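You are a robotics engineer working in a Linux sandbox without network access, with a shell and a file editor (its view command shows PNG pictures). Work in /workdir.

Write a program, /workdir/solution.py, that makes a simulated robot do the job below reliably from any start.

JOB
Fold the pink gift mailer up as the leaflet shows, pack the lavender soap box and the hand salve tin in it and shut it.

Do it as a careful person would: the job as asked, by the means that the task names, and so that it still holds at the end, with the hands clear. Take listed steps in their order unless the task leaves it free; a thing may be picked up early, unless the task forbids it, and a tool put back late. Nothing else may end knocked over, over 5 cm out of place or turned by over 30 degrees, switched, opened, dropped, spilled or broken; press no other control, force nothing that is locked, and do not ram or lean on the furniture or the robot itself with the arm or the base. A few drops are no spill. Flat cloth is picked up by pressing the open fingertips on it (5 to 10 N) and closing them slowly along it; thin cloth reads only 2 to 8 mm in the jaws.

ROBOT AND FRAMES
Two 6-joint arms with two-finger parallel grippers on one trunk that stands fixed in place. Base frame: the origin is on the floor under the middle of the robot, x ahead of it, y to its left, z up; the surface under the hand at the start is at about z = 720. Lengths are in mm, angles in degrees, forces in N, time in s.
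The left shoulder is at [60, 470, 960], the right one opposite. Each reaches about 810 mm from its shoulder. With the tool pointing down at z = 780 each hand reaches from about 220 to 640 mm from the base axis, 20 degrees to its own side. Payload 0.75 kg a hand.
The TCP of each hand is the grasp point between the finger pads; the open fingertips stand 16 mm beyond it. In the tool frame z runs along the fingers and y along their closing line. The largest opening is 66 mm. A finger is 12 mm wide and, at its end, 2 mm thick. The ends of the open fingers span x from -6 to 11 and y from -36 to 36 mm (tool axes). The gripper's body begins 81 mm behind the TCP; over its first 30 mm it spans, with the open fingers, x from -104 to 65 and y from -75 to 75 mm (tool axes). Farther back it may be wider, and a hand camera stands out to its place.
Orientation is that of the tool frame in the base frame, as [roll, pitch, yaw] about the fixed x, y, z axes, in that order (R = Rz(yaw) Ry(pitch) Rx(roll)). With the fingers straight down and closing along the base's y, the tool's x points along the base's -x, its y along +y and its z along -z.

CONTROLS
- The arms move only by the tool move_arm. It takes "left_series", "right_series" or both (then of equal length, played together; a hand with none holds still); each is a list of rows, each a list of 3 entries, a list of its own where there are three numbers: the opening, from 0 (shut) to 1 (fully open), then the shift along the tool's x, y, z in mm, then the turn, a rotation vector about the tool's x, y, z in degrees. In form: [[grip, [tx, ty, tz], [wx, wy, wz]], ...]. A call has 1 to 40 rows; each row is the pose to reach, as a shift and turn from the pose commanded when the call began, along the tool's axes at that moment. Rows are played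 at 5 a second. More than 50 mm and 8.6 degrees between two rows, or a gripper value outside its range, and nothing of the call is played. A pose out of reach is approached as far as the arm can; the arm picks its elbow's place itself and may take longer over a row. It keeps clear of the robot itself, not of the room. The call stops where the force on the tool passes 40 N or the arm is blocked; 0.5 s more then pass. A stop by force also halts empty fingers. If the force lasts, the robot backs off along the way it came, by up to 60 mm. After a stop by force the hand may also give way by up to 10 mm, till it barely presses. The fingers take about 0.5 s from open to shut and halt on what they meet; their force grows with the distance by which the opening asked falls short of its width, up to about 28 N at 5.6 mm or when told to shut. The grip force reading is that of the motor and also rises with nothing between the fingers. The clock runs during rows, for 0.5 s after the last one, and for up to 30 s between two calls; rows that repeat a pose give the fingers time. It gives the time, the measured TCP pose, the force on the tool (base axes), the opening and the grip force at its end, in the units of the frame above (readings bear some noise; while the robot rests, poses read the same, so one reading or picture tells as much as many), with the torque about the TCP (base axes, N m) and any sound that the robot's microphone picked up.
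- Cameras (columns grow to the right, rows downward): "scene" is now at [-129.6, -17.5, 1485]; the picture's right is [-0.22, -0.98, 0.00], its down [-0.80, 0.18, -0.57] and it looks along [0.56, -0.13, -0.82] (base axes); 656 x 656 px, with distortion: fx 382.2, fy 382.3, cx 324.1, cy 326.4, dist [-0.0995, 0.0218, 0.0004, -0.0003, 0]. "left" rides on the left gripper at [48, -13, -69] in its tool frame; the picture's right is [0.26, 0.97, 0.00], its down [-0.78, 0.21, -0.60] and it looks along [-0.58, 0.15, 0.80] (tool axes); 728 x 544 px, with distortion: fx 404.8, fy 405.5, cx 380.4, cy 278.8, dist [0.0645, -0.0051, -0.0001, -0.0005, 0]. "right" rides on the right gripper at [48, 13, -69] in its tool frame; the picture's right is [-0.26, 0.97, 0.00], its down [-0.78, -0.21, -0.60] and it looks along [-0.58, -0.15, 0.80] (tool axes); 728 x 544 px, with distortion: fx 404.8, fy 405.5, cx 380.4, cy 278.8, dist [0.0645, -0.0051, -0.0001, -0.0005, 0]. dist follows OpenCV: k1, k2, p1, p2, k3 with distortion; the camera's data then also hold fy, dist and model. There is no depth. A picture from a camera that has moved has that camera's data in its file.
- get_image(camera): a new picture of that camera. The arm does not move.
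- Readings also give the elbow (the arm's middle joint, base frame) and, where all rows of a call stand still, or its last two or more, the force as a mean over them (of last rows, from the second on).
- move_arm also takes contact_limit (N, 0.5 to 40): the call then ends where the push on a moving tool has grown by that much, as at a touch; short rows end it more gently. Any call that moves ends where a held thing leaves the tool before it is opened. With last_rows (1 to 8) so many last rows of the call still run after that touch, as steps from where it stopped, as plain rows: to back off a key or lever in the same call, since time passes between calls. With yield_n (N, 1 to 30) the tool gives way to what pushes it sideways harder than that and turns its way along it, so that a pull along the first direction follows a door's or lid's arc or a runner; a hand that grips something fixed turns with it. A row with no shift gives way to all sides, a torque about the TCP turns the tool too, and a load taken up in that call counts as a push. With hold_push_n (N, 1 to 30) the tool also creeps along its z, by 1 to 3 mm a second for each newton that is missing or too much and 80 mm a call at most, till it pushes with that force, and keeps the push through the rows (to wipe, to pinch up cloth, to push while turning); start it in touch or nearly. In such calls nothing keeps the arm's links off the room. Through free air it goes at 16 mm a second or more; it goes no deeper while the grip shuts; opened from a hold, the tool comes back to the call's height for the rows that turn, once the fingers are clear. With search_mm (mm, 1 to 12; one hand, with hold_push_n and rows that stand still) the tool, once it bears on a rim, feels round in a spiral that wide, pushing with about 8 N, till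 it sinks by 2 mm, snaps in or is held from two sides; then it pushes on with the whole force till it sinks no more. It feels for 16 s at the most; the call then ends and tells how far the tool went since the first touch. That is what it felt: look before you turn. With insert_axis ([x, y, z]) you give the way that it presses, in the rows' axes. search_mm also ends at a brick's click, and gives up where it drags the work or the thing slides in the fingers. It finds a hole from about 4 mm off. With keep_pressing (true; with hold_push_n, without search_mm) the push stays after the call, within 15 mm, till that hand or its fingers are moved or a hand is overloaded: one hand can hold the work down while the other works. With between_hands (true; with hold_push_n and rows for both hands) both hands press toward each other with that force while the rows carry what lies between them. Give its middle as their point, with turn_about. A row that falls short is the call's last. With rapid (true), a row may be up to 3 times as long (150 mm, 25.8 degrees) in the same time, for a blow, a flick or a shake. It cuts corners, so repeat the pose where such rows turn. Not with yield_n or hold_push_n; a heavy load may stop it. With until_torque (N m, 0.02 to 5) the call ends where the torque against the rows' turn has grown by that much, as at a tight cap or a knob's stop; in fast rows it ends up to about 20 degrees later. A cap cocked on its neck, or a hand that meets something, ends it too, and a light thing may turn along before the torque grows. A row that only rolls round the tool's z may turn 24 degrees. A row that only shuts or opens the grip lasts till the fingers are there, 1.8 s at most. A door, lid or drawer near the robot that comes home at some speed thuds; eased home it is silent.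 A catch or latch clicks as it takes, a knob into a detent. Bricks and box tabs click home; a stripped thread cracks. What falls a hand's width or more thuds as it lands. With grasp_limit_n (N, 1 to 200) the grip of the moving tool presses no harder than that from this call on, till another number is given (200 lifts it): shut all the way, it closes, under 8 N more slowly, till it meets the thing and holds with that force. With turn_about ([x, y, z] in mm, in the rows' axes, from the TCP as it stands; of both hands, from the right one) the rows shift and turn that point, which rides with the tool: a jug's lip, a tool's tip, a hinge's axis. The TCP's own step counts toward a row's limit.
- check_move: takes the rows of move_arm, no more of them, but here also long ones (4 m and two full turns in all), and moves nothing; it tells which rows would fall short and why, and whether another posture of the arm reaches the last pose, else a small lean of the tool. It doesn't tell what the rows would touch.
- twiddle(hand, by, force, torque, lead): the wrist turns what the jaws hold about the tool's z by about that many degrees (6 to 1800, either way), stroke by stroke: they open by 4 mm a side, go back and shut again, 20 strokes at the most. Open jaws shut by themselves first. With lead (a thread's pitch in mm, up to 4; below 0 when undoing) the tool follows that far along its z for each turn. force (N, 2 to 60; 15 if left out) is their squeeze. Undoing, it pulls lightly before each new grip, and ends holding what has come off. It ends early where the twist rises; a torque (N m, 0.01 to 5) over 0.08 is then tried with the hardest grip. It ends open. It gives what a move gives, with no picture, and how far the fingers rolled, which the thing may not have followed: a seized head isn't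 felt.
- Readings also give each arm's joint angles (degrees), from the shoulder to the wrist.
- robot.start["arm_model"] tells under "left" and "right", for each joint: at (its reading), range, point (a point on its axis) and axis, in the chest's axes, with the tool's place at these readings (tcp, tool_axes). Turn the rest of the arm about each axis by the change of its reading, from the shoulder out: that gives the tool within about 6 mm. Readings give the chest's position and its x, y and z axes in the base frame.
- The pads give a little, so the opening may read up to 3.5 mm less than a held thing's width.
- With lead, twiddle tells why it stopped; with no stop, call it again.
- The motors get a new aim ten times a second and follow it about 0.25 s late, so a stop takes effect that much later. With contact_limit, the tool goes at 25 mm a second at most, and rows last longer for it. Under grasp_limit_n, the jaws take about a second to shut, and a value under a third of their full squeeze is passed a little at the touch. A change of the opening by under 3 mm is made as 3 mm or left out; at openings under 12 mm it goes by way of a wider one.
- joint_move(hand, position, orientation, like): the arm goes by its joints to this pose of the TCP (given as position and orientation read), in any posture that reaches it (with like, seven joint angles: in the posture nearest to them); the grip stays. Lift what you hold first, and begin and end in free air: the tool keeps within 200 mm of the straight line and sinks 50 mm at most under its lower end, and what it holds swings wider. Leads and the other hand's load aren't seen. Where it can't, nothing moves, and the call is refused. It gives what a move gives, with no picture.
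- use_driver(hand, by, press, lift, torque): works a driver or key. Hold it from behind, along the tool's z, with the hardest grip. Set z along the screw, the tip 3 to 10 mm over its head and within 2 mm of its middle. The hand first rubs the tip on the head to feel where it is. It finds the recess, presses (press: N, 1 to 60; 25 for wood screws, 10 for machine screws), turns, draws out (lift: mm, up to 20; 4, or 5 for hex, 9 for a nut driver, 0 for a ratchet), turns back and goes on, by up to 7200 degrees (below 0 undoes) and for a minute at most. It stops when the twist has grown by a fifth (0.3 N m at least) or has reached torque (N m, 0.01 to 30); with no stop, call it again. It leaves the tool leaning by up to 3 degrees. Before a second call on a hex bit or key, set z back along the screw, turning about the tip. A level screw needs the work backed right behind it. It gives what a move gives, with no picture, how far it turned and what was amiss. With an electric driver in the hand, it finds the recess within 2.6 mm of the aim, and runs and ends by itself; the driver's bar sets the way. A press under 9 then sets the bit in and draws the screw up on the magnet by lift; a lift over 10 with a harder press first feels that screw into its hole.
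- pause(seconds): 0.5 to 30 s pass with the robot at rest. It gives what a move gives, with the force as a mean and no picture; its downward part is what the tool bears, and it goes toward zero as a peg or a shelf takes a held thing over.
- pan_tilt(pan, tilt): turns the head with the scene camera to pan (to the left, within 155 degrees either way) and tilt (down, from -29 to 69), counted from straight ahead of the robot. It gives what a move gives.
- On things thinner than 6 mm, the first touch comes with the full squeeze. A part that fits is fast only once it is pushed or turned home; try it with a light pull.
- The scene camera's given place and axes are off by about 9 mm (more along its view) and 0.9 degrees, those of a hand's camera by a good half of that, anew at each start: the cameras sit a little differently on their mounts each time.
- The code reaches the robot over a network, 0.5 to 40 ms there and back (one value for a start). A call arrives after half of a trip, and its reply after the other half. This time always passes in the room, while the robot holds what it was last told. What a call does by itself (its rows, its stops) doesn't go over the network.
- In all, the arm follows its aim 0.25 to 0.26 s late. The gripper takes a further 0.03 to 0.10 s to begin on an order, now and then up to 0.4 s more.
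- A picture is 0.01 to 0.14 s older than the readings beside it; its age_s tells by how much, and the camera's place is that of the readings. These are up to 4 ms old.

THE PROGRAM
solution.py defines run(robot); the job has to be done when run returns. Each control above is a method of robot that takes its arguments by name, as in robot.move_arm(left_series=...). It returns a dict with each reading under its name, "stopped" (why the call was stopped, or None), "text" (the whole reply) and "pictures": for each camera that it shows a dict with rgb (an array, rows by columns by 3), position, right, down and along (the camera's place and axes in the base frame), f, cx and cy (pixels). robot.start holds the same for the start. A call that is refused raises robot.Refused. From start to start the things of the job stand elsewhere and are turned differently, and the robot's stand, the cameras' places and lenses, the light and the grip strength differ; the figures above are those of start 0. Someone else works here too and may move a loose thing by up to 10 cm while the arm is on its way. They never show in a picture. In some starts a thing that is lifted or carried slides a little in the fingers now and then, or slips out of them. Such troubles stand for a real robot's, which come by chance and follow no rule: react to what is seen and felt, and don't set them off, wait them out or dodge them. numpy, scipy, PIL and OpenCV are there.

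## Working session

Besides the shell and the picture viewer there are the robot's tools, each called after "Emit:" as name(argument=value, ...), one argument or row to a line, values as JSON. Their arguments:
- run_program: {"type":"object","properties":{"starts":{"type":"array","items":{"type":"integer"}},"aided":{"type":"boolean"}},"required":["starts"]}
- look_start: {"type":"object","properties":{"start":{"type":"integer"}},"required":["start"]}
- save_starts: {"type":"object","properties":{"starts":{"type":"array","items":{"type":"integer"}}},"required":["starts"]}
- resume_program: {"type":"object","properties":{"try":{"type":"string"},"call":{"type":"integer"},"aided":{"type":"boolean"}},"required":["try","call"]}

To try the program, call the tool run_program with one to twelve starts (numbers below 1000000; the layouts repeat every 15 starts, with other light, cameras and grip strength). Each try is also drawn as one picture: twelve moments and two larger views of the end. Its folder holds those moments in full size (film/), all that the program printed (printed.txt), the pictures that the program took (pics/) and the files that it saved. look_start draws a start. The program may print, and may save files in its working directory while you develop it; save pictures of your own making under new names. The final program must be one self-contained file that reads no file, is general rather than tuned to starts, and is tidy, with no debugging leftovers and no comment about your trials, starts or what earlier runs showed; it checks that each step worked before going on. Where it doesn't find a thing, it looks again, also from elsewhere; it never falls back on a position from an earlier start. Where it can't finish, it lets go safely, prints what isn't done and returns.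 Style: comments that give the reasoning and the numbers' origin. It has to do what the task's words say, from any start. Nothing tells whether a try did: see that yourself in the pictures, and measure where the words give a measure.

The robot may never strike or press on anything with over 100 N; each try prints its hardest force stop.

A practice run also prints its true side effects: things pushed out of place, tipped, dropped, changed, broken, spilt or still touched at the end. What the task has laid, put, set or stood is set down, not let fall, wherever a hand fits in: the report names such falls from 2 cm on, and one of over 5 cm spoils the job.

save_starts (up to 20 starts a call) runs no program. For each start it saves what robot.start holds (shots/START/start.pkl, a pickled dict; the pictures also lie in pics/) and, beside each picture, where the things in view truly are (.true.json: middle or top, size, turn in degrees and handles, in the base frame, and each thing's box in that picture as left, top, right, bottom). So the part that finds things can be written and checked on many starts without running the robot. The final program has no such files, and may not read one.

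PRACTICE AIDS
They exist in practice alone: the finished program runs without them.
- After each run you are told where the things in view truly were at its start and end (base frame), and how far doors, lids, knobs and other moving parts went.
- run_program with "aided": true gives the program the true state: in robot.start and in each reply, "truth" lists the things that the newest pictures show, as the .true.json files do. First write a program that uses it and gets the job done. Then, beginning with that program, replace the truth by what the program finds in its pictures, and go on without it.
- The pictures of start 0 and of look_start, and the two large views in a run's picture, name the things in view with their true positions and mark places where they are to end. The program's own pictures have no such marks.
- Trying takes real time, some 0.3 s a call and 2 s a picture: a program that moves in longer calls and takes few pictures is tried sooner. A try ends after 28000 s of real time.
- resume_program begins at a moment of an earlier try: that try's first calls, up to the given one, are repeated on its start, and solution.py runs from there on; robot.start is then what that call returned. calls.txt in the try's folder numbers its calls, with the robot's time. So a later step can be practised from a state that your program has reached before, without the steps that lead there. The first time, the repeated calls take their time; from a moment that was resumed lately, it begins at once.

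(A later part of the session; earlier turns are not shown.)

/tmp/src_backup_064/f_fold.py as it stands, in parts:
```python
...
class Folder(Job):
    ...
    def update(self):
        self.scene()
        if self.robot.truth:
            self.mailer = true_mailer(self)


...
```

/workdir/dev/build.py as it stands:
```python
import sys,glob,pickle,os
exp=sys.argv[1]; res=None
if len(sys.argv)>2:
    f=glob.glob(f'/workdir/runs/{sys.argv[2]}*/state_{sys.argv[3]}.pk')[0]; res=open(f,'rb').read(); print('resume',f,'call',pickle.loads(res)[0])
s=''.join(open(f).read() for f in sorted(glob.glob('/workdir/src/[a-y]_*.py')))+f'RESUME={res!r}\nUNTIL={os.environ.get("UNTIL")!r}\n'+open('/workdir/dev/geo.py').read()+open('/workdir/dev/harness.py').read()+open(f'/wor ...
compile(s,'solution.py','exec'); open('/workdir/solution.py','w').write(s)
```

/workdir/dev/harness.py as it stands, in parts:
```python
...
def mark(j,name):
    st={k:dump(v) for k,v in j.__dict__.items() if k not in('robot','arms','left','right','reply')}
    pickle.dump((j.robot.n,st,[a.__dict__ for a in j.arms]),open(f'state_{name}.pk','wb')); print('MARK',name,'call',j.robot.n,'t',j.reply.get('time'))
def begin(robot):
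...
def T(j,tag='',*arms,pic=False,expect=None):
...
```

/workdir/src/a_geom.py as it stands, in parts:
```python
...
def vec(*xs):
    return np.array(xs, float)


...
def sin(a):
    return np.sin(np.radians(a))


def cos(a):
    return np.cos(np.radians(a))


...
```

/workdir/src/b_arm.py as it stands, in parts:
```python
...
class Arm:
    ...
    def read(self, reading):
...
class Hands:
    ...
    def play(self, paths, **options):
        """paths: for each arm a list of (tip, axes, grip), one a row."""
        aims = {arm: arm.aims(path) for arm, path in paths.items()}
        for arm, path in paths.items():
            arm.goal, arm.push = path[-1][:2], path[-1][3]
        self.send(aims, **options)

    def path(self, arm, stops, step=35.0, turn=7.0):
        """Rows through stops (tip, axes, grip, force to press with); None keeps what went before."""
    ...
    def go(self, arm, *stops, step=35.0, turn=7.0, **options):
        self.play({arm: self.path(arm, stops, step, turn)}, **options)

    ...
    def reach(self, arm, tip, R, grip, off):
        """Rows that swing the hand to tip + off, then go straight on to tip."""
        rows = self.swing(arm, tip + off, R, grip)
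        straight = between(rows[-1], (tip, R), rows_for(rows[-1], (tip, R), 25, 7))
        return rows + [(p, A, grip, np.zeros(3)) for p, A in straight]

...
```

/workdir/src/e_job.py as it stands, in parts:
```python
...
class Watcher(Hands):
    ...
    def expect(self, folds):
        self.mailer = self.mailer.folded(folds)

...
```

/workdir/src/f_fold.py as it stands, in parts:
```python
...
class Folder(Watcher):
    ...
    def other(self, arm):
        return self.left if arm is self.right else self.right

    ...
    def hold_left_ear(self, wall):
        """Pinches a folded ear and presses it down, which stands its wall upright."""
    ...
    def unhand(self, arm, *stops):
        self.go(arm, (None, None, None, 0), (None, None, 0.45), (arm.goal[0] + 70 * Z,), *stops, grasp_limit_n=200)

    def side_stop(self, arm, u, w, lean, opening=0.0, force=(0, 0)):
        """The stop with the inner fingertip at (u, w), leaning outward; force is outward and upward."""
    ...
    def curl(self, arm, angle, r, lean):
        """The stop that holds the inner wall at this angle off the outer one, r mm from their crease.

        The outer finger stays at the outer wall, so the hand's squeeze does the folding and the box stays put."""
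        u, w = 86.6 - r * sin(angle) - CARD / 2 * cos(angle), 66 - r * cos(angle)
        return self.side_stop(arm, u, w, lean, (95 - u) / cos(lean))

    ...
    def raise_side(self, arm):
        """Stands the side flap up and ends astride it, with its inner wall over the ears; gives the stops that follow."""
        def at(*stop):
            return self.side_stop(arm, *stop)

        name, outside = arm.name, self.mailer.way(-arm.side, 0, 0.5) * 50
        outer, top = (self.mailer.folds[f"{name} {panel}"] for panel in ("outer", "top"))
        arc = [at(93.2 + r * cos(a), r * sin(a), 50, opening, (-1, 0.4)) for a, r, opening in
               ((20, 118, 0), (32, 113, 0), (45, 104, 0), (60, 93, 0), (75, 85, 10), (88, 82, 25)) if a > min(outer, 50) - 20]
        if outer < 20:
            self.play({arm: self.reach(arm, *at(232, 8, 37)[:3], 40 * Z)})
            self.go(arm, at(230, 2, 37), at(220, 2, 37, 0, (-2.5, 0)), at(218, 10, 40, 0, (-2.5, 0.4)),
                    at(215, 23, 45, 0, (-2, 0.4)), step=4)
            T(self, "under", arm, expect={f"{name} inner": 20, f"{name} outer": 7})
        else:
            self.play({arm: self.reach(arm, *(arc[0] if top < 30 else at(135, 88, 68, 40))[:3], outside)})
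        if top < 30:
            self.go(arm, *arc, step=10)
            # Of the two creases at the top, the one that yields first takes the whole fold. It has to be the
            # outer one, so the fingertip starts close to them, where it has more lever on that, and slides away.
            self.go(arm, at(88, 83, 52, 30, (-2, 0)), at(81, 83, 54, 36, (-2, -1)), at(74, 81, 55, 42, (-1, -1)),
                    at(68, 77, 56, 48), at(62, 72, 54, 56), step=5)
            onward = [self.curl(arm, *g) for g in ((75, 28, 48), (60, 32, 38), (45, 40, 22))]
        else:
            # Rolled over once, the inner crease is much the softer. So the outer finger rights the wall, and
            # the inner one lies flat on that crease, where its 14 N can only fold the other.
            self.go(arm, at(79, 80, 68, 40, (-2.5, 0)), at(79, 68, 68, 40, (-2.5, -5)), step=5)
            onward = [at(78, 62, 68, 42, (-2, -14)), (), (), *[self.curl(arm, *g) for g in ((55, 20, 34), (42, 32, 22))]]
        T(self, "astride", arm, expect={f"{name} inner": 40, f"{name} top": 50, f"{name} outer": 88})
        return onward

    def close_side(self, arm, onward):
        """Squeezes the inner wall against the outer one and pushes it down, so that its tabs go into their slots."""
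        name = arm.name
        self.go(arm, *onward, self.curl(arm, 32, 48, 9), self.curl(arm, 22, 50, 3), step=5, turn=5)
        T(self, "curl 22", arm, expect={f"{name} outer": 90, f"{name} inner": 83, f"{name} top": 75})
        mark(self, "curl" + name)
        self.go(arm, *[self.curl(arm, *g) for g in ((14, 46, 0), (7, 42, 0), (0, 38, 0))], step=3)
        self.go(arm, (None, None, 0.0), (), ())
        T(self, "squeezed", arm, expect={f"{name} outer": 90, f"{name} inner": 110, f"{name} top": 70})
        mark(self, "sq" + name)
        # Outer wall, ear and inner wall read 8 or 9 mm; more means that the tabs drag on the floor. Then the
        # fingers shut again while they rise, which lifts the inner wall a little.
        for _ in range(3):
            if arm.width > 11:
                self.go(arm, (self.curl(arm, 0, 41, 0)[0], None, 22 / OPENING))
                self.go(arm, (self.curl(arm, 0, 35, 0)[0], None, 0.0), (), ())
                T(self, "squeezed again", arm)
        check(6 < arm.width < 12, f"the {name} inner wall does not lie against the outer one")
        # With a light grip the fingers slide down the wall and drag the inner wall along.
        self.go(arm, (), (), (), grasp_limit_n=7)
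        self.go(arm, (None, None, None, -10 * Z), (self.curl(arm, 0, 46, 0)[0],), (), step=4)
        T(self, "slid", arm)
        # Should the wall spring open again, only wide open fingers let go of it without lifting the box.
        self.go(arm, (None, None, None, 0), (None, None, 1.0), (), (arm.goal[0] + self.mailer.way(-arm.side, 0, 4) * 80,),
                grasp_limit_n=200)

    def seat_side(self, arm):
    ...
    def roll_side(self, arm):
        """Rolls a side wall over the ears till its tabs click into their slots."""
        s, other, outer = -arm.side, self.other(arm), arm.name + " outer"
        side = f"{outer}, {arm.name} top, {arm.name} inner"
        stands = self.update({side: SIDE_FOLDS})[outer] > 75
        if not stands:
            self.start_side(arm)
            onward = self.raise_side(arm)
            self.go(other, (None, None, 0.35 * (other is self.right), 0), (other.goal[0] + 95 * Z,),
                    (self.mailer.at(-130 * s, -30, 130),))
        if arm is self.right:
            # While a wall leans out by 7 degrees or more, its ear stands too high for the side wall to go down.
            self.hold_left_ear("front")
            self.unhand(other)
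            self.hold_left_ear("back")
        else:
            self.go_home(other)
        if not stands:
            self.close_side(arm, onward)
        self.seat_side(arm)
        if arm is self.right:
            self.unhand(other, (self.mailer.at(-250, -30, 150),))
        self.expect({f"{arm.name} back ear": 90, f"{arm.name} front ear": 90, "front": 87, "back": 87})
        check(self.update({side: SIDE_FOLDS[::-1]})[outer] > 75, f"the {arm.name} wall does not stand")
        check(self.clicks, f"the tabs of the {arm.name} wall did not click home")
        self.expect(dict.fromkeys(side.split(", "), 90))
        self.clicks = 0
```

```bash
cd /workdir && cat dev/e47.py dev/e48.py; cat runs/082*/log.txt runs/081*/log.txt | cut -c1-220; python3 dev/build.py e47 081 started
```

```text
def run(robot):
    j=begin(robot); arm,other=j.right,j.left
    at=lambda *s:j.side_stop(arm,*s)
    arc = [at(93.2 + r * cos(a), r * sin(a), 50, opening, (-1, 0.4)) for a, r, opening in ((20, 118, 0), (32, 113, 0), (45, 104, 0), (60, 93, 0), (75, 84, 10), (88, 81, 25))]
    j.play({arm: j.reach(arm, *at(232, 8, 37)[:3], 40 * Z)})
    j.go(arm, at(230, 2, 37), at(220, 2, 37, 0, (-2.5, 0)), at(218, 10, 40, 0, (-2.5, 0.4)), at(215, 23, 45, 0, (-2, 0.4)), step=4); T(j,'under',arm)
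    for k,s in enumerate(arc+[at(88, 82, 52, 30,(-2,0)), at(81,82,54,36,(-2,-1)), at(74,80,55,42,(-1,-1)), at(68, 76, 56, 48), at(62, 72, 54, 56)]):
        j.go(arm,s,step=8); T(j,f'arc {k}',arm)
    mark(j,'astride')
def run(robot):
    j=begin(robot); arm,other=j.left,j.right
    def show(tag): print(tag,[ (a.name[0],(a.pose()[0]-a.goal[0]).round(1),a.force) for a in j.arms], j.reply['stopped'])
    show('before')
    aims=arm.aims(j.path(arm,[j.curl(arm, *g) for g in ((14, 46, 0), (7, 42, 0), (0, 38, 0))],3))
    j.call('move_arm',left_series=[arm.row(*r) for r in aims]); show('after'); print(j.reply['text'])
    j.call('pause',seconds=1); show('pause')
    j.set_joints(other,other.aimed); show('resync')
[231] under: F=82 B=73 rfe=83 rbe=79 rO=2 rT=6 rI=26 | off [0.2 0.4] 0.0 | r miss [-4 -2 2] F [ 0 2 -2] w 0 f+/right inner:-0
[232] arc 0: rO=7 rT=8 rI=29 | off [0.2 0.4] 0.0 | r miss [-2 -1 1] F [ 1 2 -2] w 0 f+/right inner:-1
[233] arc 1: rO=14 rT=11 rI=33 | off [0.2 0.4] 0.0 | r miss [0 0 1] F [ 2 -0 -3] w 0 f+/right inner:-1
[234] arc 2: rO=30 | off [0.2 0.4] 0.0 | r miss [-0 1 1] F [ 2 1 -2] w 0 f+/right inner:-0 f-/right inner:0
[235] arc 3: rO=53 rT=7 rI=25 | off [0.2 0.4] 0.0 | r miss [-1 0 1] F [ 1 2 -2] w 0 f+/right inner:0 f-/right inner:1
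[236] arc 4: rfe=86 rbe=84 rO=73 rT=4 rI=20 | off [0.2 0.4] 0.0 | r miss [-1 -1 -1] F [1 0 2] w 10 f+/right inner:1
[237] arc 5: rfe=89 rbe=89 rO=87 | off [0.2 0.4] 0.0 | r miss [-2 -1 1] F [ 3 -2 2] w 25 f+/right inner:1
[238] arc 6: rfe=96 rbe=92 rO=91 rT=7 rI=23 | off [0.2 0.4] 0.0 | r miss [-3 -2 2] F [ 4 -1 2] w 30 f+/right inner:-0
[239] arc 7: rfe=107 rbe=97 rO=92 rT=12 rI=29 | off [0.2 0.4] 0.0 | r miss [-2 -2 2] F [ 4 -2 4] w 36 f+/right inner:-0
[240] arc 8: rfe=109 rbe=98 rT=20 rI=35 | off [0.2 0.4] 0.0 | r miss [-1 -2 1] F [ 4 -3 5] w 42 f+/right inner:0
[241] arc 9: rT=31 | off [0.2 0.4] 0.0 | r miss [-1 -0 3] F [ 3 -3 5] w 48 f+/right inner:0
[242] arc 10: rT=41 | off [0.2 0.4] 0.0 | r miss [-0 2 3] F [ 3 -2 5] w 57 f-/right outer:1 f+/right inner:0
MARK astride call 242 t 565.1
   see [380.6  14.9 -88.3] 0.97 {'back': 73, 'right outer': 0, 'right top': 4, 'right inner': 4} err [-0.5  0.4  0. ]
   see [403.3  15.2 -89.6] 0.99 {'back': 73} err [-0.8  0.7 -0. ]
   see [403.5  15.3 -89.6] 0.98 {'back': 73} err [-0.6  0.8 -0. ]
[217] nipped: F=83 B=73 tuck=-1 rfe=83 rbe=79 lfe=83 lbe=80 rI=9 | off [0.8 0.6] 0.0 | r miss [0 1 0] F [ 1 1 14] w 66 f-/right outer:0 f-/right top:0 f+/right inner:-1 f+/table:1
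[218] tilted: rT=9 rI=34 | off [0.8 0.6] 0.0 | r miss [0 1 1] F [ 3 -1 15] w 62 f-/right back ear:-4 f-/right front ear:-6 f-/right outer:0 f-/right top:0 f+/right inner:-2
   see [403.3  14.7 -89.3] 0.99 {'back': 73} err [-0.4  0.4 -0. ]
MARK started call 229 t 547.2
[231] under: rO=2 rT=7 rI=27 | off [0.4 0.4] 0.0 | r miss [-4 -2 2] F [ 1 2 -2] w 0 f+/right inner:-0
[232] arc 0: rO=8 rT=8 rI=29 | off [0.4 0.4] 0.0 | r miss [-2 -2 1] F [ 0 1 -2] w 0 f+/right inner:-1
[233] arc 1: rO=16 rT=10 rI=31 | off [0.4 0.4] 0.0 | r miss [-1 -1 -0] F [ 1 -1 -3] w 0 f+/right inner:-1
[234] arc 2: rO=28 rI=32 | off [0.4 0.4] 0.0 | r miss [ 0 -1 -0] F [ 1 -1 -2] w 0 f+/right inner:-1 f-/right inner:1
[235] arc 3: rO=45 rI=30 | off [0.4 0.4] 0.0 | r miss [-1 -0 0] F [-1 3 -3] w 0 f+/right inner:0 f-/right inner:0
[236] arc 4: rO=64 rT=9 rI=29 | off [0.4 0.4] 0.0 | r miss [-3 -2 0] F [-1 2 -2] w 10 f+/right inner:0
[237] arc 5: rbe=85 rO=78 rT=8 rI=27 | off [0.4 0.4] 0.0 | r miss [-2 -3 0] F [ 2 -2 2] w 25 f+/right inner:0
[238] arc 6: rbe=89 rO=90 | off [0.4 0.4] 0.0 | r miss [0 1 1] F [ 2 -2 2] w 40 f+/right inner:-0
[239] arc 7: rbe=91 rT=15 rI=39 | off [0.4 0.4] 0.0 | r miss [0 3 5] F [ 2 -2 5] w 48 f-/right front ear:-2 f-/right outer:0 f+/right inner:-0
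[240] arc 8: rO=91 rI=53 | off [0.4 0.4] 0.0 | r miss [-1 3 4] F [ 3 -3 5] w 53 f-/right front ear:-2 f-/right outer:0 f+/right inner:0
[241] arc 9: rbe=92 rI=67 | off [0.4 0.4] 0.0 | r miss [-0 3 3] F [4 0 4] w 57 f-/right front ear:-1 f-/right outer:0 f+/right inner:0
resume /workdir/runs/081_start4/state_started.pk call 229
```

```bash
cd /workdir && cat > dev/e47.py <<'E'
def run(robot):
    j=begin(robot); arm,other=j.right,j.left
    at=lambda *s:j.side_stop(arm,*s)
    arc = [at(93.2 + r * cos(a), r * sin(a), 50, opening, (-1, 0.4)) for a, r, opening in ((20, 118, 0), (32, 113, 0), (45, 104, 0), (60, 93, 0), (75, 84, 10), (88, 80, 25))]
    j.play({arm: j.reach(arm, *at(232, 8, 37)[:3], 40 * Z)})
    j.go(arm, at(230, 2, 37), at(220, 2, 37, 0, (-2.5, 0)), at(218, 10, 40, 0, (-2.5, 0.4)), at(215, 23, 45, 0, (-2, 0.4)), step=4); T(j,'under',arm)
    j.go(arm,*arc,step=10); T(j,'arc',arm)
    def bend(a,r,lean):
        u,w=93.2-r*sin(a),66+r*cos(a)
        return at(u,w,lean,max(28,(96-u)/cos(lean)),vec(-cos(a),-sin(a))*70/r)
    for a,r,l in ((15,14,52),(35,15,52),(55,16,52),(75,18,52),(95,20,50),(115,23,45)):
        j.go(arm,bend(a,r,l),step=4); T(j,f'bend {a}',arm)
    j.go(other,(None,None,0,0),(other.goal[0]+95*Z,),(j.mailer.at(-130,-30,130),))
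    j.hold_left_ear("front"); j.unhand(j.left); j.hold_left_ear("back"); mark(j,'held'); T(j,'held',arm)
    j.close_side(arm,[j.curl(arm,*g) for g in ((45,30,25),)]); j.seat_side(arm)
E
python3 dev/build.py e47 081 started
```

```text
resume /workdir/runs/081_start4/state_started.pk call 229
```

Emit:
resume_program(
  try="runs/081_start4",
  call=229,
  aided=true,
)

```text
start 4: the program ran to its end; ended at 618 s after 31 calls; force stops 0; side effects: gift mailer left back ear is still touched; gift mailer left front ear is still touched; picture: runs/088_start4/film.png
truly, at the start (base frame, mm): pink gift mailer middle [343.0, -14.0, 721.0], turned -122.0 degrees; lavender soap box middle [310.0, -356.0, 733.0], turned -87.0 degrees; pink gift mailer inside top [346.0, -16.0, 723.0], turned -122.0 degrees; hand salve tin middle [403.0, -357.0, 732.0], turned -91.0 degrees; pink gift mailer back wall middle [419.0, -63.0, 721.0], turned to -0.0 degrees (shut 90.0, open 0.0); pink gift mailer front wall middle [266.0, 34.0, 721.0], turned to 0.0 degrees (shut 90.0, open 0.0); pink gift mailer left outer wall middle [409.0, 92.0, 721.0], turned to -0.0 degrees (shut 90.0, open 0.0); pink gift mailer left back ear middle [480.0, 37.0, 721.0], turned to 0.0 degrees (shut 90.0, open 0.0); pink gift mailer left front ear middle [329.0, 131.0, 721.0], turned to -0.0 degrees (shut 90.0, open 0.0); pink gift mailer left wall top middle [428.0, 121.0, 721.0], turned to 0.0 degrees (shut 90.0, open 0.0); pink gift mailer right outer wall middle [276.0, -120.0, 721.0], turned to -0.0 degrees (shut 90.0, open 0.0); pink gift mailer right back ear middle [356.0, -160.0, 721.0], turned to 0.0 degrees (shut 90.0, open 0.0); pink gift mailer left inner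 wall middle [446.0, 150.0, 721.0], turned to 0.0 degrees (shut 90.0, open 0.0); pink gift mailer lid middle [495.0, -110.0, 721.0], turned to -0.0 degrees (shut 90.0, open 0.0); pink gift mailer right wall top middle [258.0, -150.0, 721.0], turned to 0.0 degrees (shut 90.0, open 0.0); pink gift mailer left lid wing middle [551.0, -21.0, 721.0], turned to 0.0 degrees (shut 90.0, open 0.0)
truly, at the end (base frame, mm): pink gift mailer middle [404.0, 8.0, 722.0], turned -91.0 degrees; lavender soap box middle [310.0, -356.0, 733.0], turned -87.0 degrees; pink gift mailer inside top [408.0, 7.0, 723.0], turned -91.0 degrees; hand salve tin middle [403.0, -357.0, 732.0], turned -91.0 degrees; pink gift mailer left back ear middle [440.0, 105.0, 751.0], turned to 70.7 degrees (shut 90.0, open 0.0); pink gift mailer left outer wall middle [407.0, 132.0, 722.0], turned to 0.8 degrees (shut 90.0, open 0.0); pink gift mailer left lid wing middle [465.0, 112.0, 843.0], turned to 0.0 degrees (shut 90.0, open 0.0); pink gift mailer left inner wall middle [408.0, 202.0, 723.0], turned to 0.3 degrees (shut 90.0, open 0.0); pink gift mailer back wall middle [463.0, 6.0, 753.0], turned to 90.5 degrees (shut 90.0, open 0.0); pink gift mailer front wall middle [346.0, 9.0, 753.0], turned to 90.7 degrees (shut 90.0, open 0.0); pink gift mailer lid middle [463.0, 6.0, 842.0], turned to -0.3 degrees (shut 90.0, open 0.0); pink gift mailer tuck flap middle [463.0, 6.0, 927.0], turned to -1.3 degrees (shut 90.0, open 0.0); pink gift mailer right inner wall middle [402.0, -100.0, 791.0], turned to 69.9 degrees (shut 90.0, open 0.0); pink gift mailer right outer wall middle [402.0, -106.0, 746.0], turned to 49.7 degrees (shut 90.0, open 0.0); pink gift mailer right lid wing middle [461.0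, -99.0, 843.0], turned to 0.0 degrees (shut 90.0, open 0.0); bamboo gift tray middle [355.0, -356.0, 725.0], turned -91.0 degrees
truly, parts that move: pink gift mailer back wall turns from 90 (shut) to 0 (open) degrees: -0 at the start, -0 to 90.9 on the way, 90.5 at the end; pink gift mailer front wall turns from 90 (shut) to 0 (open) degrees: 0 at the start, 0 to 91.5 on the way, 90.7 at the end; pink gift mailer left outer wall turns from 90 (shut) to 0 (open) degrees: -0 at the start, -0 to 1.8 on the way, 0.8 at the end; pink gift mailer left back ear turns from 90 (shut) to 0 (open) degrees: 0 at the start, 0 to 80.3 on the way, 70.7 at the end; pink gift mailer left front ear turns from 90 (shut) to 0 (open) degrees: -0 at the start, -0 to -0 on the way, -0 at the end; pink gift mailer left wall top turns from 90 (shut) to 0 (open) degrees: 0 at the start, 0 to 0.4 on the way, 0.4 at the end; pink gift mailer right outer wall turns from 90 (shut) to 0 (open) degrees: -0 at the start, -0 to 92.9 on the way, 49.7 at the end; pink gift mailer right back ear turns from 90 (shut) to 0 (open) degrees: 0 at the start, 0 to 102.2 on the way, 87.1 at the end
```

```bash
cd /workdir && cat runs/088*/log.txt | cut -c1-200
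```

```text
[231] under: F=82 B=73 rfe=83 rbe=79 lbe=80 rO=4 rT=6 rI=24 | off [0.4 0.4] 0.0 | r miss [-6 -4 2] F [ 0 1 -3] w 0 f+/right inner:-2
[232] arc: rfe=89 rbe=88 rO=87 rI=21 | off [0.4 0.4] 0.0 | r miss [-1 -1 2] F [ 3 -2 2] w 25 f+/right inner:0
[233] bend 15: rfe=104 rbe=96 rO=92 rT=8 rI=24 | off [0.4 0.4] 0.0 | r miss [-5 -2 3] F [ 5 -0 2] w 28 f+/right inner:0
[234] bend 35: rfe=110 rbe=99 rT=12 rI=29 | off [0.4 0.4] 0.0 | r miss [-4 -2 2] F [6 0 5] w 28 f+/right inner:0
[235] bend 55: rfe=113 rO=93 rT=22 rI=33 | off [0.4 0.4] 0.0 | r miss [-3 -2 2] F [ 5 -2 7] w 28 f+/right inner:-0
[236] bend 75: rfe=110 rT=41 | off [0.4 0.4] 0.0 | r miss [-2 -2 2] F [ 3 -2 8] w 33 f+/right inner:0
[237] bend 95: rfe=103 rbe=102 rO=92 rT=58 rI=35 | off [0.4 0.4] 0.0 | r miss [-2 -3 2] F [ 3 -4 9] w 37 f+/right inner:0
   MSG 238 stopped in row 2 (right hand): the held thing left the tool; the commanded pose is now the measured one
[240] bend 115: F=81 rfe=91 rbe=96 rO=90 rT=48 rI=69 | off [-1.6 1.5] 0.5 | r miss [-2 1 5] F [ 1 -3 9] w 34 f-/right outer:1 f+/right inner:-0
[244] ear held: F=92 B=75 rfe=90 rbe=92 rO=89 rI=77 | off [-1.4 1.5] 0.5 | l miss [-2 -2 -0] F [-3 -4 7] w 3 f+/left front ear:-3
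[248] ear held: F=90 B=91 rbe=89 lbe=72 rO=86 rT=50 rI=85 | off [1.1 2.4] -0.4 | l miss [-3 3 -1] F [-1 2 7] w 3 f+/left back ear:1 f-/left back ear:-1 f-/left front ear:0
MARK held call 248 t 587.9
[248] held: | off [1.1 2.4] -0.4 | r miss [ 2 2 -2] F [-0 -1 3] w 33 f-/right outer:1 f+/right inner:0
[249] curl 22: rO=89 rT=54 rI=105 | off [1. 2.4] -0.0 | r miss [1 2 2] F [ 2 -1 3] w 27 f-/right outer:-1 f+/right inner:1
MARK curlright call 249 t 592.1
[251] squeezed: rO=90 rT=58 rI=121 lO=2 | off [ 1.9 -0.4] -1.0 tilt 2 z 724.0 | r miss [-0 -2 -3] F [-5 2 -4] w 8 f-/right back ear:0 f-/right outer:-3 f-/right top:-1
MARK sqright call 251 t 596.0
[253] slid: rT=60 rI=119 lO=1 | off [ 2.3 -1.9] -1.5 | r miss [ 1 -4 -3] F [ 2 -2 10] w 9 f-/right outer:-1 f+/right inner:1
[256] seated: B=90 rfe=87 rbe=87 lbe=70 rO=50 rT=37 rI=84 | off [ 3.5 -2.6] -1.2 | r miss [1 0 0] F [-2 4 15] w 0 f+/right inner:0 f-/right inner:0
```

```bash
cd /workdir && python3 - <<'E'
s=open('dev/e47.py').read()
a=s.index("    def bend"); b=s.index("    j.go(other,(None")
s=s[:a]+'''    for k,s in enumerate([at(90,79,54,30,(-5,-1)),at(86,77,58,30,(-5,-4)),at(83,74,62,30,(-4,-7)),at(81,70,62,30,(-3,-10)),at(81,67,62,30,(-2,-14)),at(81,66,62,30,(-2,-18)),at(81,66,62,30,(-2,-22)),at(78,68,56,32)]):
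        j.go(arm,s,step=4); T(j,f'bend {k}',arm)
'''+s[b:].replace("((45,30,25),)","((60,32,38),(45,40,22))")
open('dev/e47.py','w').write(s)
E
python3 dev/build.py e47 081 started
```

```text
resume /workdir/runs/081_start4/state_started.pk call 229
```

Emit:
resume_program(
  try="runs/081_start4",
  call=229,
  aided=true,
)

```text
start 4: the program ran to its end; ended at 620 s after 31 calls; force stops 0; side effects: gift mailer left back ear is still touched; gift mailer left front ear is still touched; picture: runs/089_start4/film.png
truly, at the start (base frame, mm): pink gift mailer middle [343.0, -14.0, 721.0], turned -122.0 degrees; lavender soap box middle [310.0, -356.0, 733.0], turned -87.0 degrees; pink gift mailer inside top [346.0, -16.0, 723.0], turned -122.0 degrees; hand salve tin middle [403.0, -357.0, 732.0], turned -91.0 degrees; pink gift mailer back wall middle [419.0, -63.0, 721.0], turned to -0.0 degrees (shut 90.0, open 0.0); pink gift mailer front wall middle [266.0, 34.0, 721.0], turned to 0.0 degrees (shut 90.0, open 0.0); pink gift mailer left outer wall middle [409.0, 92.0, 721.0], turned to -0.0 degrees (shut 90.0, open 0.0); pink gift mailer left back ear middle [480.0, 37.0, 721.0], turned to 0.0 degrees (shut 90.0, open 0.0); pink gift mailer left front ear middle [329.0, 131.0, 721.0], turned to -0.0 degrees (shut 90.0, open 0.0); pink gift mailer left wall top middle [428.0, 121.0, 721.0], turned to 0.0 degrees (shut 90.0, open 0.0); pink gift mailer right outer wall middle [276.0, -120.0, 721.0], turned to -0.0 degrees (shut 90.0, open 0.0); pink gift mailer right back ear middle [356.0, -160.0, 721.0], turned to 0.0 degrees (shut 90.0, open 0.0); pink gift mailer left inner wall middle [446.0, 150.0, 721.0], turned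 to 0.0 degrees (shut 90.0, open 0.0); pink gift mailer lid middle [495.0, -110.0, 721.0], turned to -0.0 degrees (shut 90.0, open 0.0); pink gift mailer right wall top middle [258.0, -150.0, 721.0], turned to 0.0 degrees (shut 90.0, open 0.0); pink gift mailer left lid wing middle [551.0, -21.0, 721.0], turned to 0.0 degrees (shut 90.0, open 0.0)
truly, at the end (base frame, mm): pink gift mailer middle [402.0, 9.0, 722.0], turned -91.0 degrees; lavender soap box middle [310.0, -356.0, 733.0], turned -87.0 degrees; pink gift mailer inside top [406.0, 9.0, 723.0], turned -91.0 degrees; hand salve tin middle [403.0, -357.0, 732.0], turned -91.0 degrees; pink gift mailer left back ear middle [438.0, 106.0, 752.0], turned to 71.1 degrees (shut 90.0, open 0.0); pink gift mailer left outer wall middle [404.0, 134.0, 722.0], turned to 0.8 degrees (shut 90.0, open 0.0); pink gift mailer left lid wing middle [466.0, 113.0, 843.0], turned to 0.0 degrees (shut 90.0, open 0.0); pink gift mailer left inner wall middle [406.0, 203.0, 723.0], turned to 0.3 degrees (shut 90.0, open 0.0); pink gift mailer back wall middle [461.0, 7.0, 753.0], turned to 89.0 degrees (shut 90.0, open 0.0); pink gift mailer front wall middle [343.0, 10.0, 753.0], turned to 90.7 degrees (shut 90.0, open 0.0); pink gift mailer lid middle [464.0, 7.0, 842.0], turned to -0.5 degrees (shut 90.0, open 0.0); pink gift mailer right inner wall middle [400.0, -78.0, 754.0], turned to 93.1 degrees (shut 90.0, open 0.0); pink gift mailer tuck flap middle [466.0, 7.0, 927.0], turned to -1.3 degrees (shut 90.0, open 0.0); pink gift mailer right wall top middle [400.0, -82.0, 785.0], turned to 86.3 degrees (shut 90.0, open 0.0); pink gift mailer right outer wall middle [400.0, -85.0, 753.0], turned to 89.6 degrees (shut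 90.0, open 0.0); pink gift mailer right lid wing middle [461.0, -98.0, 843.0], turned to 0.0 degrees (shut 90.0, open 0.0)
truly, parts that move: pink gift mailer back wall turns from 90 (shut) to 0 (open) degrees: -0 at the start, -0 to 89 on the way, 89 at the end; pink gift mailer front wall turns from 90 (shut) to 0 (open) degrees: 0 at the start, 0 to 92.3 on the way, 90.7 at the end; pink gift mailer left outer wall turns from 90 (shut) to 0 (open) degrees: -0 at the start, -0 to 1.6 on the way, 0.8 at the end; pink gift mailer left back ear turns from 90 (shut) to 0 (open) degrees: 0 at the start, 0 to 80.3 on the way, 71.1 at the end; pink gift mailer left front ear turns from 90 (shut) to 0 (open) degrees: -0 at the start, -0 to -0 on the way, -0 at the end; pink gift mailer left wall top turns from 90 (shut) to 0 (open) degrees: 0 at the start, 0 to 0.4 on the way, 0.4 at the end; pink gift mailer right outer wall turns from 90 (shut) to 0 (open) degrees: -0 at the start, -0 to 93.3 on the way, 89.6 at the end; pink gift mailer right back ear turns from 90 (shut) to 0 (open) degrees: 0 at the start, 0 to 104.2 on the way, 89.5 at the end
```

```bash
cd /workdir && cat $(ls -d runs/*/ | tail -1)log.txt | cut -c1-200
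```

```text
[231] under: F=82 B=73 rfe=83 rbe=79 lbe=80 rO=4 rT=6 rI=24 | off [0.2 0.4] 0.0 | r miss [-6 -4 2] F [-0 2 -3] w 0 f+/right inner:-2
[232] arc: rfe=89 rbe=88 rO=86 rI=21 | off [0.2 0.4] 0.0 | r miss [-1 -0 2] F [ 3 -2 2] w 25 f+/right inner:0
[233] bend 0: rfe=107 rbe=97 rO=92 rT=10 rI=27 | off [0.2 0.4] 0.0 | r miss [-9 -6 5] F [ 5 -0 2] w 30 f+/right inner:0
[234] bend 1: rT=16 rI=34 | off [0.2 0.4] 0.0 | r miss [-9 -5 4] F [4 1 6] w 30 f+/right inner:-0
[235] bend 2: rfe=118 rbe=100 rT=22 rI=36 | off [0.2 0.4] 0.0 | r miss [-5 -6 2] F [ 5 -1 10] w 32 f-/right outer:-0 f+/right inner:-0
[236] bend 3: rfe=101 rT=53 | off [0.2 0.4] 0.0 | r miss [-2 -6 -2] F [ 4 -1 11] w 32 f-/right outer:-0 f+/right inner:-1
[237] bend 4: rfe=105 rbe=102 rT=58 | off [0.2 0.4] 0.0 | r miss [-3 -6 -1] F [ 5 -3 16] w 33 f-/right outer:-0 f+/right inner:-1
[238] bend 5: rfe=112 rbe=104 rI=39 | off [0.2 0.4] 0.0 | r miss [-3 -6 -1] F [ 4 -5 23] w 34 f-/right outer:-0 f+/right inner:-1
[239] bend 6: rfe=120 rO=93 rT=55 rI=46 | off [0.2 0.4] 0.0 | r miss [-4 -5 -1] F [ 3 -3 25] w 34 f-/right outer:-0 f+/right inner:-1
[240] bend 7: B=74 rfe=107 rbe=100 rO=92 rT=49 rI=32 | off [0.2 0.4] 0.0 | r miss [-3 -2 3] F [ 3 -2 1] w 33 f-/right outer:1 f+/right inner:-0
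[244] ear held: F=92 rfe=90 rbe=94 rO=90 rT=41 rI=28 | off [-2.6 3.3] 1.6 | l miss [-2 -2 -0] F [-3 -2 7] w 3 f+/left front ear:-3
[248] ear held: F=91 B=89 rbe=90 lbe=73 rT=38 rI=26 | off [-3.1 0.5] -1.2 | l miss [-6 4 -2] F [1 3 6] w 3 f-/left back ear:-1 f-/left front ear:-2
MARK held call 248 t 587.5
[248] held: | off [-3.1 0.5] -1.2 | r miss [-5 3 9] F [-0 -1 0] w 32 f-/right outer:-0 f+/right inner:1
[249] curl 22: rO=89 rT=98 rI=59 | off [-3.1 0.5] -1.2 | r miss [-3 -0 1] F [ 1 -1 2] w 29 f-/right outer:0 f+/right inner:1
MARK curlright call 249 t 593.0
[251] squeezed: lbe=72 rO=90 rT=74 rI=107 lO=2 | off [ 2.2 -3.4] -0.9 tilt 2 z 724.0 | r miss [-0 -3 -0] F [-3 -0 -3] w 8 f-/right back ear:0 f-/right outer:-3 f-/right top:-2
MARK sqright call 251 t 597.5
   MSG 253 heard: click, click
[253] slid: rT=81 rI=100 | off [ 2.6 -4.6] -1.2 | r miss [ 2 -4 -5] F [ 1 -1 8] w 9 f-/right outer:-1 f-/right top:1 f+/right inner:1
[256] seated: rT=86 rI=93 | off [ 2.4 -4.6] -1.2 | r miss [ 1 -1 -0] F [ 0 1 14] w 0 f+/right outer:1 f-/right outer:0 f+/right top:0 f-/right top:-0 f+/right inner:-0 f-/right inner:-0
```

```bash
cd /workdir && cat > dev/e52.py <<'E'
def run(robot):
    j=begin(robot); arm=j.right
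    at=lambda *s:j.side_stop(arm,*s)
    j.go(arm,at(81,74,64,28,(-3,0)),at(81,69,64,28,(-3,-4)),step=4); T(j,'a',arm)
    for f in (10,15,20,23):
        j.go(arm,at(81,66,64,28,(-3,-f)),()); T(j,f'f {f}',arm)
    j.go(arm,at(78,68,56,32)); T(j,'rel',arm)
    j.close_side(arm,[j.curl(arm,*g) for g in ((55,30,36),(45,40,22))]); j.seat_side(arm)
E
python3 dev/build.py e52 087 held
```

```text
resume /workdir/runs/087_start4/state_held.pk call 375
```

Emit:
resume_program(
  try="runs/087_start4",
  call=375,
  aided=true,
)

```text
start 4: the program crashed; ended at 913 s after 15 calls; force stops 0; side effects: gift mailer left back ear is still touched; gift mailer right side is still touched; gift mailer right roll is still touched; gift mailer right inner is still touched; gift mailer left front ear is still touched; picture: runs/090_start4/film.png
truly, at the start (base frame, mm): pink gift mailer middle [343.0, -14.0, 721.0], turned -122.0 degrees; lavender soap box middle [310.0, -356.0, 733.0], turned -87.0 degrees; pink gift mailer inside top [346.0, -16.0, 723.0], turned -122.0 degrees; hand salve tin middle [403.0, -357.0, 732.0], turned -91.0 degrees; pink gift mailer back wall middle [419.0, -63.0, 721.0], turned to -0.0 degrees (shut 90.0, open 0.0); pink gift mailer front wall middle [266.0, 34.0, 721.0], turned to 0.0 degrees (shut 90.0, open 0.0); pink gift mailer left outer wall middle [409.0, 92.0, 721.0], turned to -0.0 degrees (shut 90.0, open 0.0); pink gift mailer left back ear middle [480.0, 37.0, 721.0], turned to 0.0 degrees (shut 90.0, open 0.0); pink gift mailer left front ear middle [329.0, 131.0, 721.0], turned to -0.0 degrees (shut 90.0, open 0.0); pink gift mailer left wall top middle [428.0, 121.0, 721.0], turned to 0.0 degrees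 (shut 90.0, open 0.0); pink gift mailer right outer wall middle [276.0, -120.0, 721.0], turned to -0.0 degrees (shut 90.0, open 0.0); pink gift mailer right back ear middle [356.0, -160.0, 721.0], turned to 0.0 degrees (shut 90.0, open 0.0); pink gift mailer left inner wall middle [446.0, 150.0, 721.0], turned to 0.0 degrees (shut 90.0, open 0.0); pink gift mailer lid middle [495.0, -110.0, 721.0], turned to -0.0 degrees (shut 90.0, open 0.0); pink gift mailer right wall top middle [258.0, -150.0, 721.0], turned to 0.0 degrees (shut 90.0, open 0.0); pink gift mailer left lid wing middle [551.0, -21.0, 721.0], turned to 0.0 degrees (shut 90.0, open 0.0)
truly, at the end (base frame, mm): pink gift mailer middle [415.0, 41.0, 721.0], turned -87.0 degrees; lavender soap box middle [310.0, -356.0, 733.0], turned -87.0 degrees; pink gift mailer inside top [419.0, 41.0, 723.0], turned -87.0 degrees; hand salve tin middle [403.0, -357.0, 732.0], turned -91.0 degrees; pink gift mailer right wall top middle [420.0, -66.0, 787.0], turned to 5.0 degrees (shut 90.0, open 0.0); pink gift mailer right inner wall middle [419.0, -37.0, 780.0], turned to 114.7 degrees (shut 90.0, open 0.0); pink gift mailer left back ear middle [443.0, 137.0, 751.0], turned to 80.1 degrees (shut 90.0, open 0.0); pink gift mailer right outer wall middle [420.0, -59.0, 753.0], turned to 78.2 degrees (shut 90.0, open 0.0); pink gift mailer left outer wall middle [409.0, 166.0, 722.0], turned to 0.1 degrees (shut 90.0, open 0.0); pink gift mailer right lid wing middle [481.0, -61.0, 843.0], turned to 2.9 degrees (shut 90.0, open 0.0); pink gift mailer left lid wing middle [471.0, 149.0, 842.0], turned to 0.0 degrees (shut 90.0, open 0.0); pink gift mailer left inner wall middle [406.0, 235.0, 722.0], turned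 to 0.3 degrees (shut 90.0, open 0.0); pink gift mailer back wall middle [473.0, 44.0, 753.0], turned to 91.5 degrees (shut 90.0, open 0.0); pink gift mailer lid middle [477.0, 44.0, 842.0], turned to -5.7 degrees (shut 90.0, open 0.0); pink gift mailer front wall middle [357.0, 38.0, 753.0], turned to 92.1 degrees (shut 90.0, open 0.0); pink gift mailer tuck flap middle [483.0, 44.0, 927.0], turned to -1.2 degrees (shut 90.0, open 0.0)
truly, parts that move: pink gift mailer back wall turns from 90 (shut) to 0 (open) degrees: -0 at the start, -0 to 91.7 on the way, 91.5 at the end; pink gift mailer front wall turns from 90 (shut) to 0 (open) degrees: 0 at the start, 0 to 92.1 on the way, 92.1 at the end; pink gift mailer left outer wall turns from 90 (shut) to 0 (open) degrees: -0 at the start, -0 to 0.5 on the way, 0.1 at the end; pink gift mailer left back ear turns from 90 (shut) to 0 (open) degrees: 0 at the start, 0 to 80.8 on the way, 80.1 at the end; pink gift mailer left front ear turns from 90 (shut) to 0 (open) degrees: -0 at the start, -0 to 92.4 on the way, 80.1 at the end; pink gift mailer left wall top turns from 90 (shut) to 0 (open) degrees: 0 at the start, 0 to 0.4 on the way, 0.4 at the end; pink gift mailer right outer wall turns from 90 (shut) to 0 (open) degrees: -0 at the start, -0 to 90.4 on the way, 78.2 at the end; pink gift mailer right back ear turns from 90 (shut) to 0 (open) degrees: 0 at the start, 0 to 0 on the way, 0 at the end
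Traceback (most recent call last):
  File "solution.py", line 1838, in run
    j.close_side(arm,[j.curl(arm,*g) for g in ((55,30,36),(45,40,22))]); j.seat_side(arm)
    ~~~~~~~~~~~~^^^^^^^^^^^^^^^^^^^^^^^^^^^^^^^^^^^^^^^^^^^^^^^^^^^^^^^
  File "solution.py", line 1339, in close_side
    check(6 < arm.width < 12, f"the {name} inner wall does not lie against the outer one")
    ~~~~~^^^^^^^^^^^^^^^^^^^^^^^^^^^^^^^^^^^^^^^^^^^^^^^^^^^^^^^^^^^^^^^^^^^^^^^^^^^^^^^^^
  File "solution.py", line 57, in check
    raise Failed(otherwise)
<run_path>.Failed: the right inner wall does not lie against the outer one
```

```bash
cd /workdir && cat $(ls -d runs/*/ | tail -1)log.txt | cut -c1-200
```

```text
[376] a: F=91 B=92 lfe=82 lbe=78 rO=84 rT=33 rI=90 rW=3 | off [-8.3 0.7] -2.2 | r miss [-4 -7 -3] F [ 3 -3 5] w 29 f-/right outer:-0 f+/right top:1 f+/right inner:0
[377] f 10: rT=40 rI=89 | off [-8.3 0.7] -2.2 | r miss [-4 -7 -2] F [ 2 -1 11] w 30 f-/right outer:0 f+/right top:-0 f+/right inner:-0
[378] f 15: rT=45 rI=84 | off [-8.3 0.7] -2.2 | r miss [-4 -7 -4] F [ 3 -1 16] w 31 f-/right outer:-0 f+/right top:-0 f+/right inner:-0
[379] f 20: rO=82 rT=49 rI=79 | off [-8.3 0.7] -2.2 | r miss [-4 -7 -5] F [ 4 -3 23] w 32 f-/right outer:1 f+/right top:-0 f+/right inner:-0
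[380] f 23: rT=51 rI=77 | off [-8.3 0.7] -2.2 | r miss [-4 -7 -5] F [ 5 -2 26] w 32 f-/right outer:0 f+/right top:-1 f+/right inner:-1
[381] rel: rO=78 rT=30 rI=81 | off [-7.3 -0.2] -2.3 | r miss [-1 -5 -1] F [ 1 -0 0] w 33 f-/right outer:-0 f+/right inner:0
[382] curl 22: lid=-6 lfe=80 lbe=81 rO=75 rT=-1 rI=118 | off [-12.7 7.6] 2.2 | r miss [-7 18 38] F [ 15 -11 27] w 46 f-/right outer:-1 f-/right top:-2 f+/right inner:-0 f-/right inner:-2
MARK curlright call 382 t 895.9
[384] squeezed: rO=77 rT=5 rI=114 | off [-10.1 4.5] 0.5 | r miss [-12 12 31] F [-3 3 11] w 39 f-/right outer:-1 f-/right top:-1 f+/right inner:1 f-/right inner:-1
MARK sqright call 384 t 905.1
[386] squeezed again: | off [-10.1 4.2] 0.5 | r miss [-11 12 28] F [-2 4 10] w 38 f-/right outer:-1 f-/right top:-1 f+/right inner:0 f-/right inner:-1
[388] squeezed again: rO=78 | off [-10.1 4.2] 0.5 | r miss [-11 12 28] F [-5 3 9] w 36 f-/right outer:-1 f-/right top:-1 f+/right inner:1 f-/right inner:-1
[390] squeezed again: rI=115 | off [-10.1 4.2] 0.5 | r miss [-11 11 28] F [-3 3 9] w 34 f-/right outer:-1 f-/right top:-1 f+/right inner:-0 f-/right inner:-1
```

```bash
cd /workdir && python3 - <<'E'
import sys; sys.path.insert(0,'/workdir/dev'); from ed import sub
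s=open('src/f_fold.py').read()
a=s.index('        if top < 30:\n            self.go(arm, *arc'); b=s.index('        T(self, "curl 22"')
s=s[:a]+'''        if top < 30:
            self.go(arm, *arc, step=10)
            # Of the two creases at the top, the one that is folded farther grows the softer and takes the rest of
            # the fold. It has to be the outer one, so the fingertip pushes 6 mm from the inner, where it has no lever.
            self.go(arm, at(90, 80, 54, 30, (-2.5, 0)), at(86, 78, 58, 30, (-3, -3)), at(83, 74, 62, 30, (-3, -7)),
                    at(81, 70, 62, 30, (-3, -10)), (), step=4)
        else:
            # Rolled over once, the flap is a hook, and the outer finger has to right it.
            self.go(arm, at(79, 80, 68, 40, (-1.5, 0)), step=5)
        T(self, "bent", arm)
        self.go(arm, at(81, 71, 62, 30, (0, -4)), step=4)
        self.expect({f"{name} outer": 89, f"{name} top": 42, f"{name} inner": 30 if top < 30 else 70})
        T(self, "astride", arm)

    def close_side(self, arm):
        """Squeezes the inner wall against the outer one and pushes it down, so that its tabs go into their slots."""
        name = arm.name
        # With the ears out of the way the top folds right down; 20 N are enough for a stiff one.
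        self.go(arm, self.side_stop(arm, 81, 70, 62, 30, (0, -6)), self.side_stop(arm, 81, 66, 62, 30, (-3, -20)), (), step=4)
        T(self, "ridge", arm)
        self.go(arm, self.side_stop(arm, 78, 66, 56, 31),
                *[self.curl(arm, *g) for g in ((55, 30, 36), (45, 40, 22), (32, 48, 9), (22, 50, 3))], step=5, turn=5)
'''+s[b:]
open('src/f_fold.py','w').write(s)
sub('f_fold.py','over the ears; gives the stops that follow."""','over the ears."""')
sub('f_fold.py','(75, 85, 10), (88, 82, 25))','(75, 84, 10), (88, 81, 25))')
sub('f_fold.py','            onward = self.raise_side(arm)\n','            self.raise_side(arm)\n')
sub('f_fold.py','''        if not stands:
            self.close_side(arm, onward)
        self.seat_side(arm)
        if arm is self.right:
            self.unhand(other, (self.mailer.at(-250, -30, 150),))
        self.expect({f"{arm.name} back ear": 90, f"{arm.name} front ear": 90, "front": 87, "back": 87})
''','''        self.expect({f"{arm.name} back ear": 90, f"{arm.name} front ear": 90, "front": 88, "back": 88})
        self.update()
        if not stands:
            self.close_side(arm)
        self.seat_side(arm)
        if arm is self.right:
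            self.unhand(other, (self.mailer.at(-250, -30, 150),))
''')
E
UNTIL=right python3 dev/build.py e40 084_start4 fail3
```

```text
resume /workdir/runs/084_start4/state_fail3.pk call 356
```

Emit:
resume_program(
  try="runs/084_start4",
  call=356,
  aided=true,
)

```text
start 4: the program ran to its end; ended at 924 s after 40 calls; force stops 0; side effects: none; picture: runs/091_start4/film.png
truly, at the start (base frame, mm): pink gift mailer middle [343.0, -14.0, 721.0], turned -122.0 degrees; lavender soap box middle [310.0, -356.0, 733.0], turned -87.0 degrees; pink gift mailer inside top [346.0, -16.0, 723.0], turned -122.0 degrees; hand salve tin middle [403.0, -357.0, 732.0], turned -91.0 degrees; pink gift mailer back wall middle [419.0, -63.0, 721.0], turned to -0.0 degrees (shut 90.0, open 0.0); pink gift mailer front wall middle [266.0, 34.0, 721.0], turned to 0.0 degrees (shut 90.0, open 0.0); pink gift mailer left outer wall middle [409.0, 92.0, 721.0], turned to -0.0 degrees (shut 90.0, open 0.0); pink gift mailer left back ear middle [480.0, 37.0, 721.0], turned to 0.0 degrees (shut 90.0, open 0.0); pink gift mailer left front ear middle [329.0, 131.0, 721.0], turned to -0.0 degrees (shut 90.0, open 0.0); pink gift mailer left wall top middle [428.0, 121.0, 721.0], turned to 0.0 degrees (shut 90.0, open 0.0); pink gift mailer right outer wall middle [276.0, -120.0, 721.0], turned to -0.0 degrees (shut 90.0, open 0.0); pink gift mailer right back ear middle [356.0, -160.0, 721.0], turned to 0.0 degrees (shut 90.0, open 0.0); pink gift mailer left inner wall middle [446.0, 150.0, 721.0], turned to 0.0 degrees (shut 90.0, open 0.0); pink gift mailer lid middle [495.0, -110.0, 721.0], turned to -0.0 degrees (shut 90.0, open 0.0); pink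 gift mailer right wall top middle [258.0, -150.0, 721.0], turned to 0.0 degrees (shut 90.0, open 0.0); pink gift mailer left lid wing middle [551.0, -21.0, 721.0], turned to 0.0 degrees (shut 90.0, open 0.0)
truly, at the end (base frame, mm): pink gift mailer middle [405.0, 30.0, 721.0], turned -91.0 degrees; lavender soap box middle [310.0, -356.0, 733.0], turned -87.0 degrees; pink gift mailer inside top [409.0, 30.0, 723.0], turned -91.0 degrees; hand salve tin middle [403.0, -357.0, 732.0], turned -91.0 degrees; pink gift mailer left inner wall middle [408.0, 224.0, 723.0], turned to 0.3 degrees (shut 90.0, open 0.0); pink gift mailer left wall top middle [408.0, 189.0, 722.0], turned to 0.4 degrees (shut 90.0, open 0.0); pink gift mailer left lid wing middle [490.0, 134.0, 840.0], turned to 0.0 degrees (shut 90.0, open 0.0); pink gift mailer left front ear middle [373.0, 125.0, 752.0], turned to 79.1 degrees (shut 90.0, open 0.0); pink gift mailer left outer wall middle [407.0, 155.0, 722.0], turned to 0.6 degrees (shut 90.0, open 0.0); pink gift mailer left back ear middle [445.0, 126.0, 755.0], turned to 73.4 degrees (shut 90.0, open 0.0); bamboo gift tray middle [355.0, -356.0, 725.0], turned -91.0 degrees; pink gift mailer right wall top middle [403.0, -105.0, 773.0], turned to 33.1 degrees (shut 90.0, open 0.0); pink gift mailer lid middle [488.0, 28.0, 839.0], turned to -6.3 degrees (shut 90.0, open 0.0); pink gift mailer front wall middle [346.0, 31.0, 753.0], turned to 89.3 degrees (shut 90.0, open 0.0); pink gift mailer right inner wall middle [403.0, -76.0, 786.0], turned to 78.3 degrees (shut 90.0, open 0.0); pink gift mailer right lid wing middle [485.0, -77.0, 840.0], turned to 4.1 degrees (shut 90.0, open 0.0)
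truly, parts that move: pink gift mailer back wall turns from 90 (shut) to 0 (open) degrees: -0 at the start, -0 to 91.6 on the way, 81.5 at the end; pink gift mailer front wall turns from 90 (shut) to 0 (open) degrees: 0 at the start, 0 to 91.8 on the way, 89.3 at the end; pink gift mailer left outer wall turns from 90 (shut) to 0 (open) degrees: -0 at the start, -0 to 1.7 on the way, 0.6 at the end; pink gift mailer left back ear turns from 90 (shut) to 0 (open) degrees: 0 at the start, 0 to 74.8 on the way, 73.4 at the end; pink gift mailer left front ear turns from 90 (shut) to 0 (open) degrees: -0 at the start, -0 to 81.2 on the way, 79.1 at the end; pink gift mailer left wall top turns from 90 (shut) to 0 (open) degrees: 0 at the start, 0 to 0.4 on the way, 0.4 at the end; pink gift mailer right outer wall turns from 90 (shut) to 0 (open) degrees: -0 at the start, -0 to 90.5 on the way, 49.9 at the end; pink gift mailer right back ear turns from 90 (shut) to 0 (open) degrees: 0 at the start, 0 to 0 on the way, 0 at the end
RETRY 396 the right wall does not stand
STOP the right wall does not stand
```

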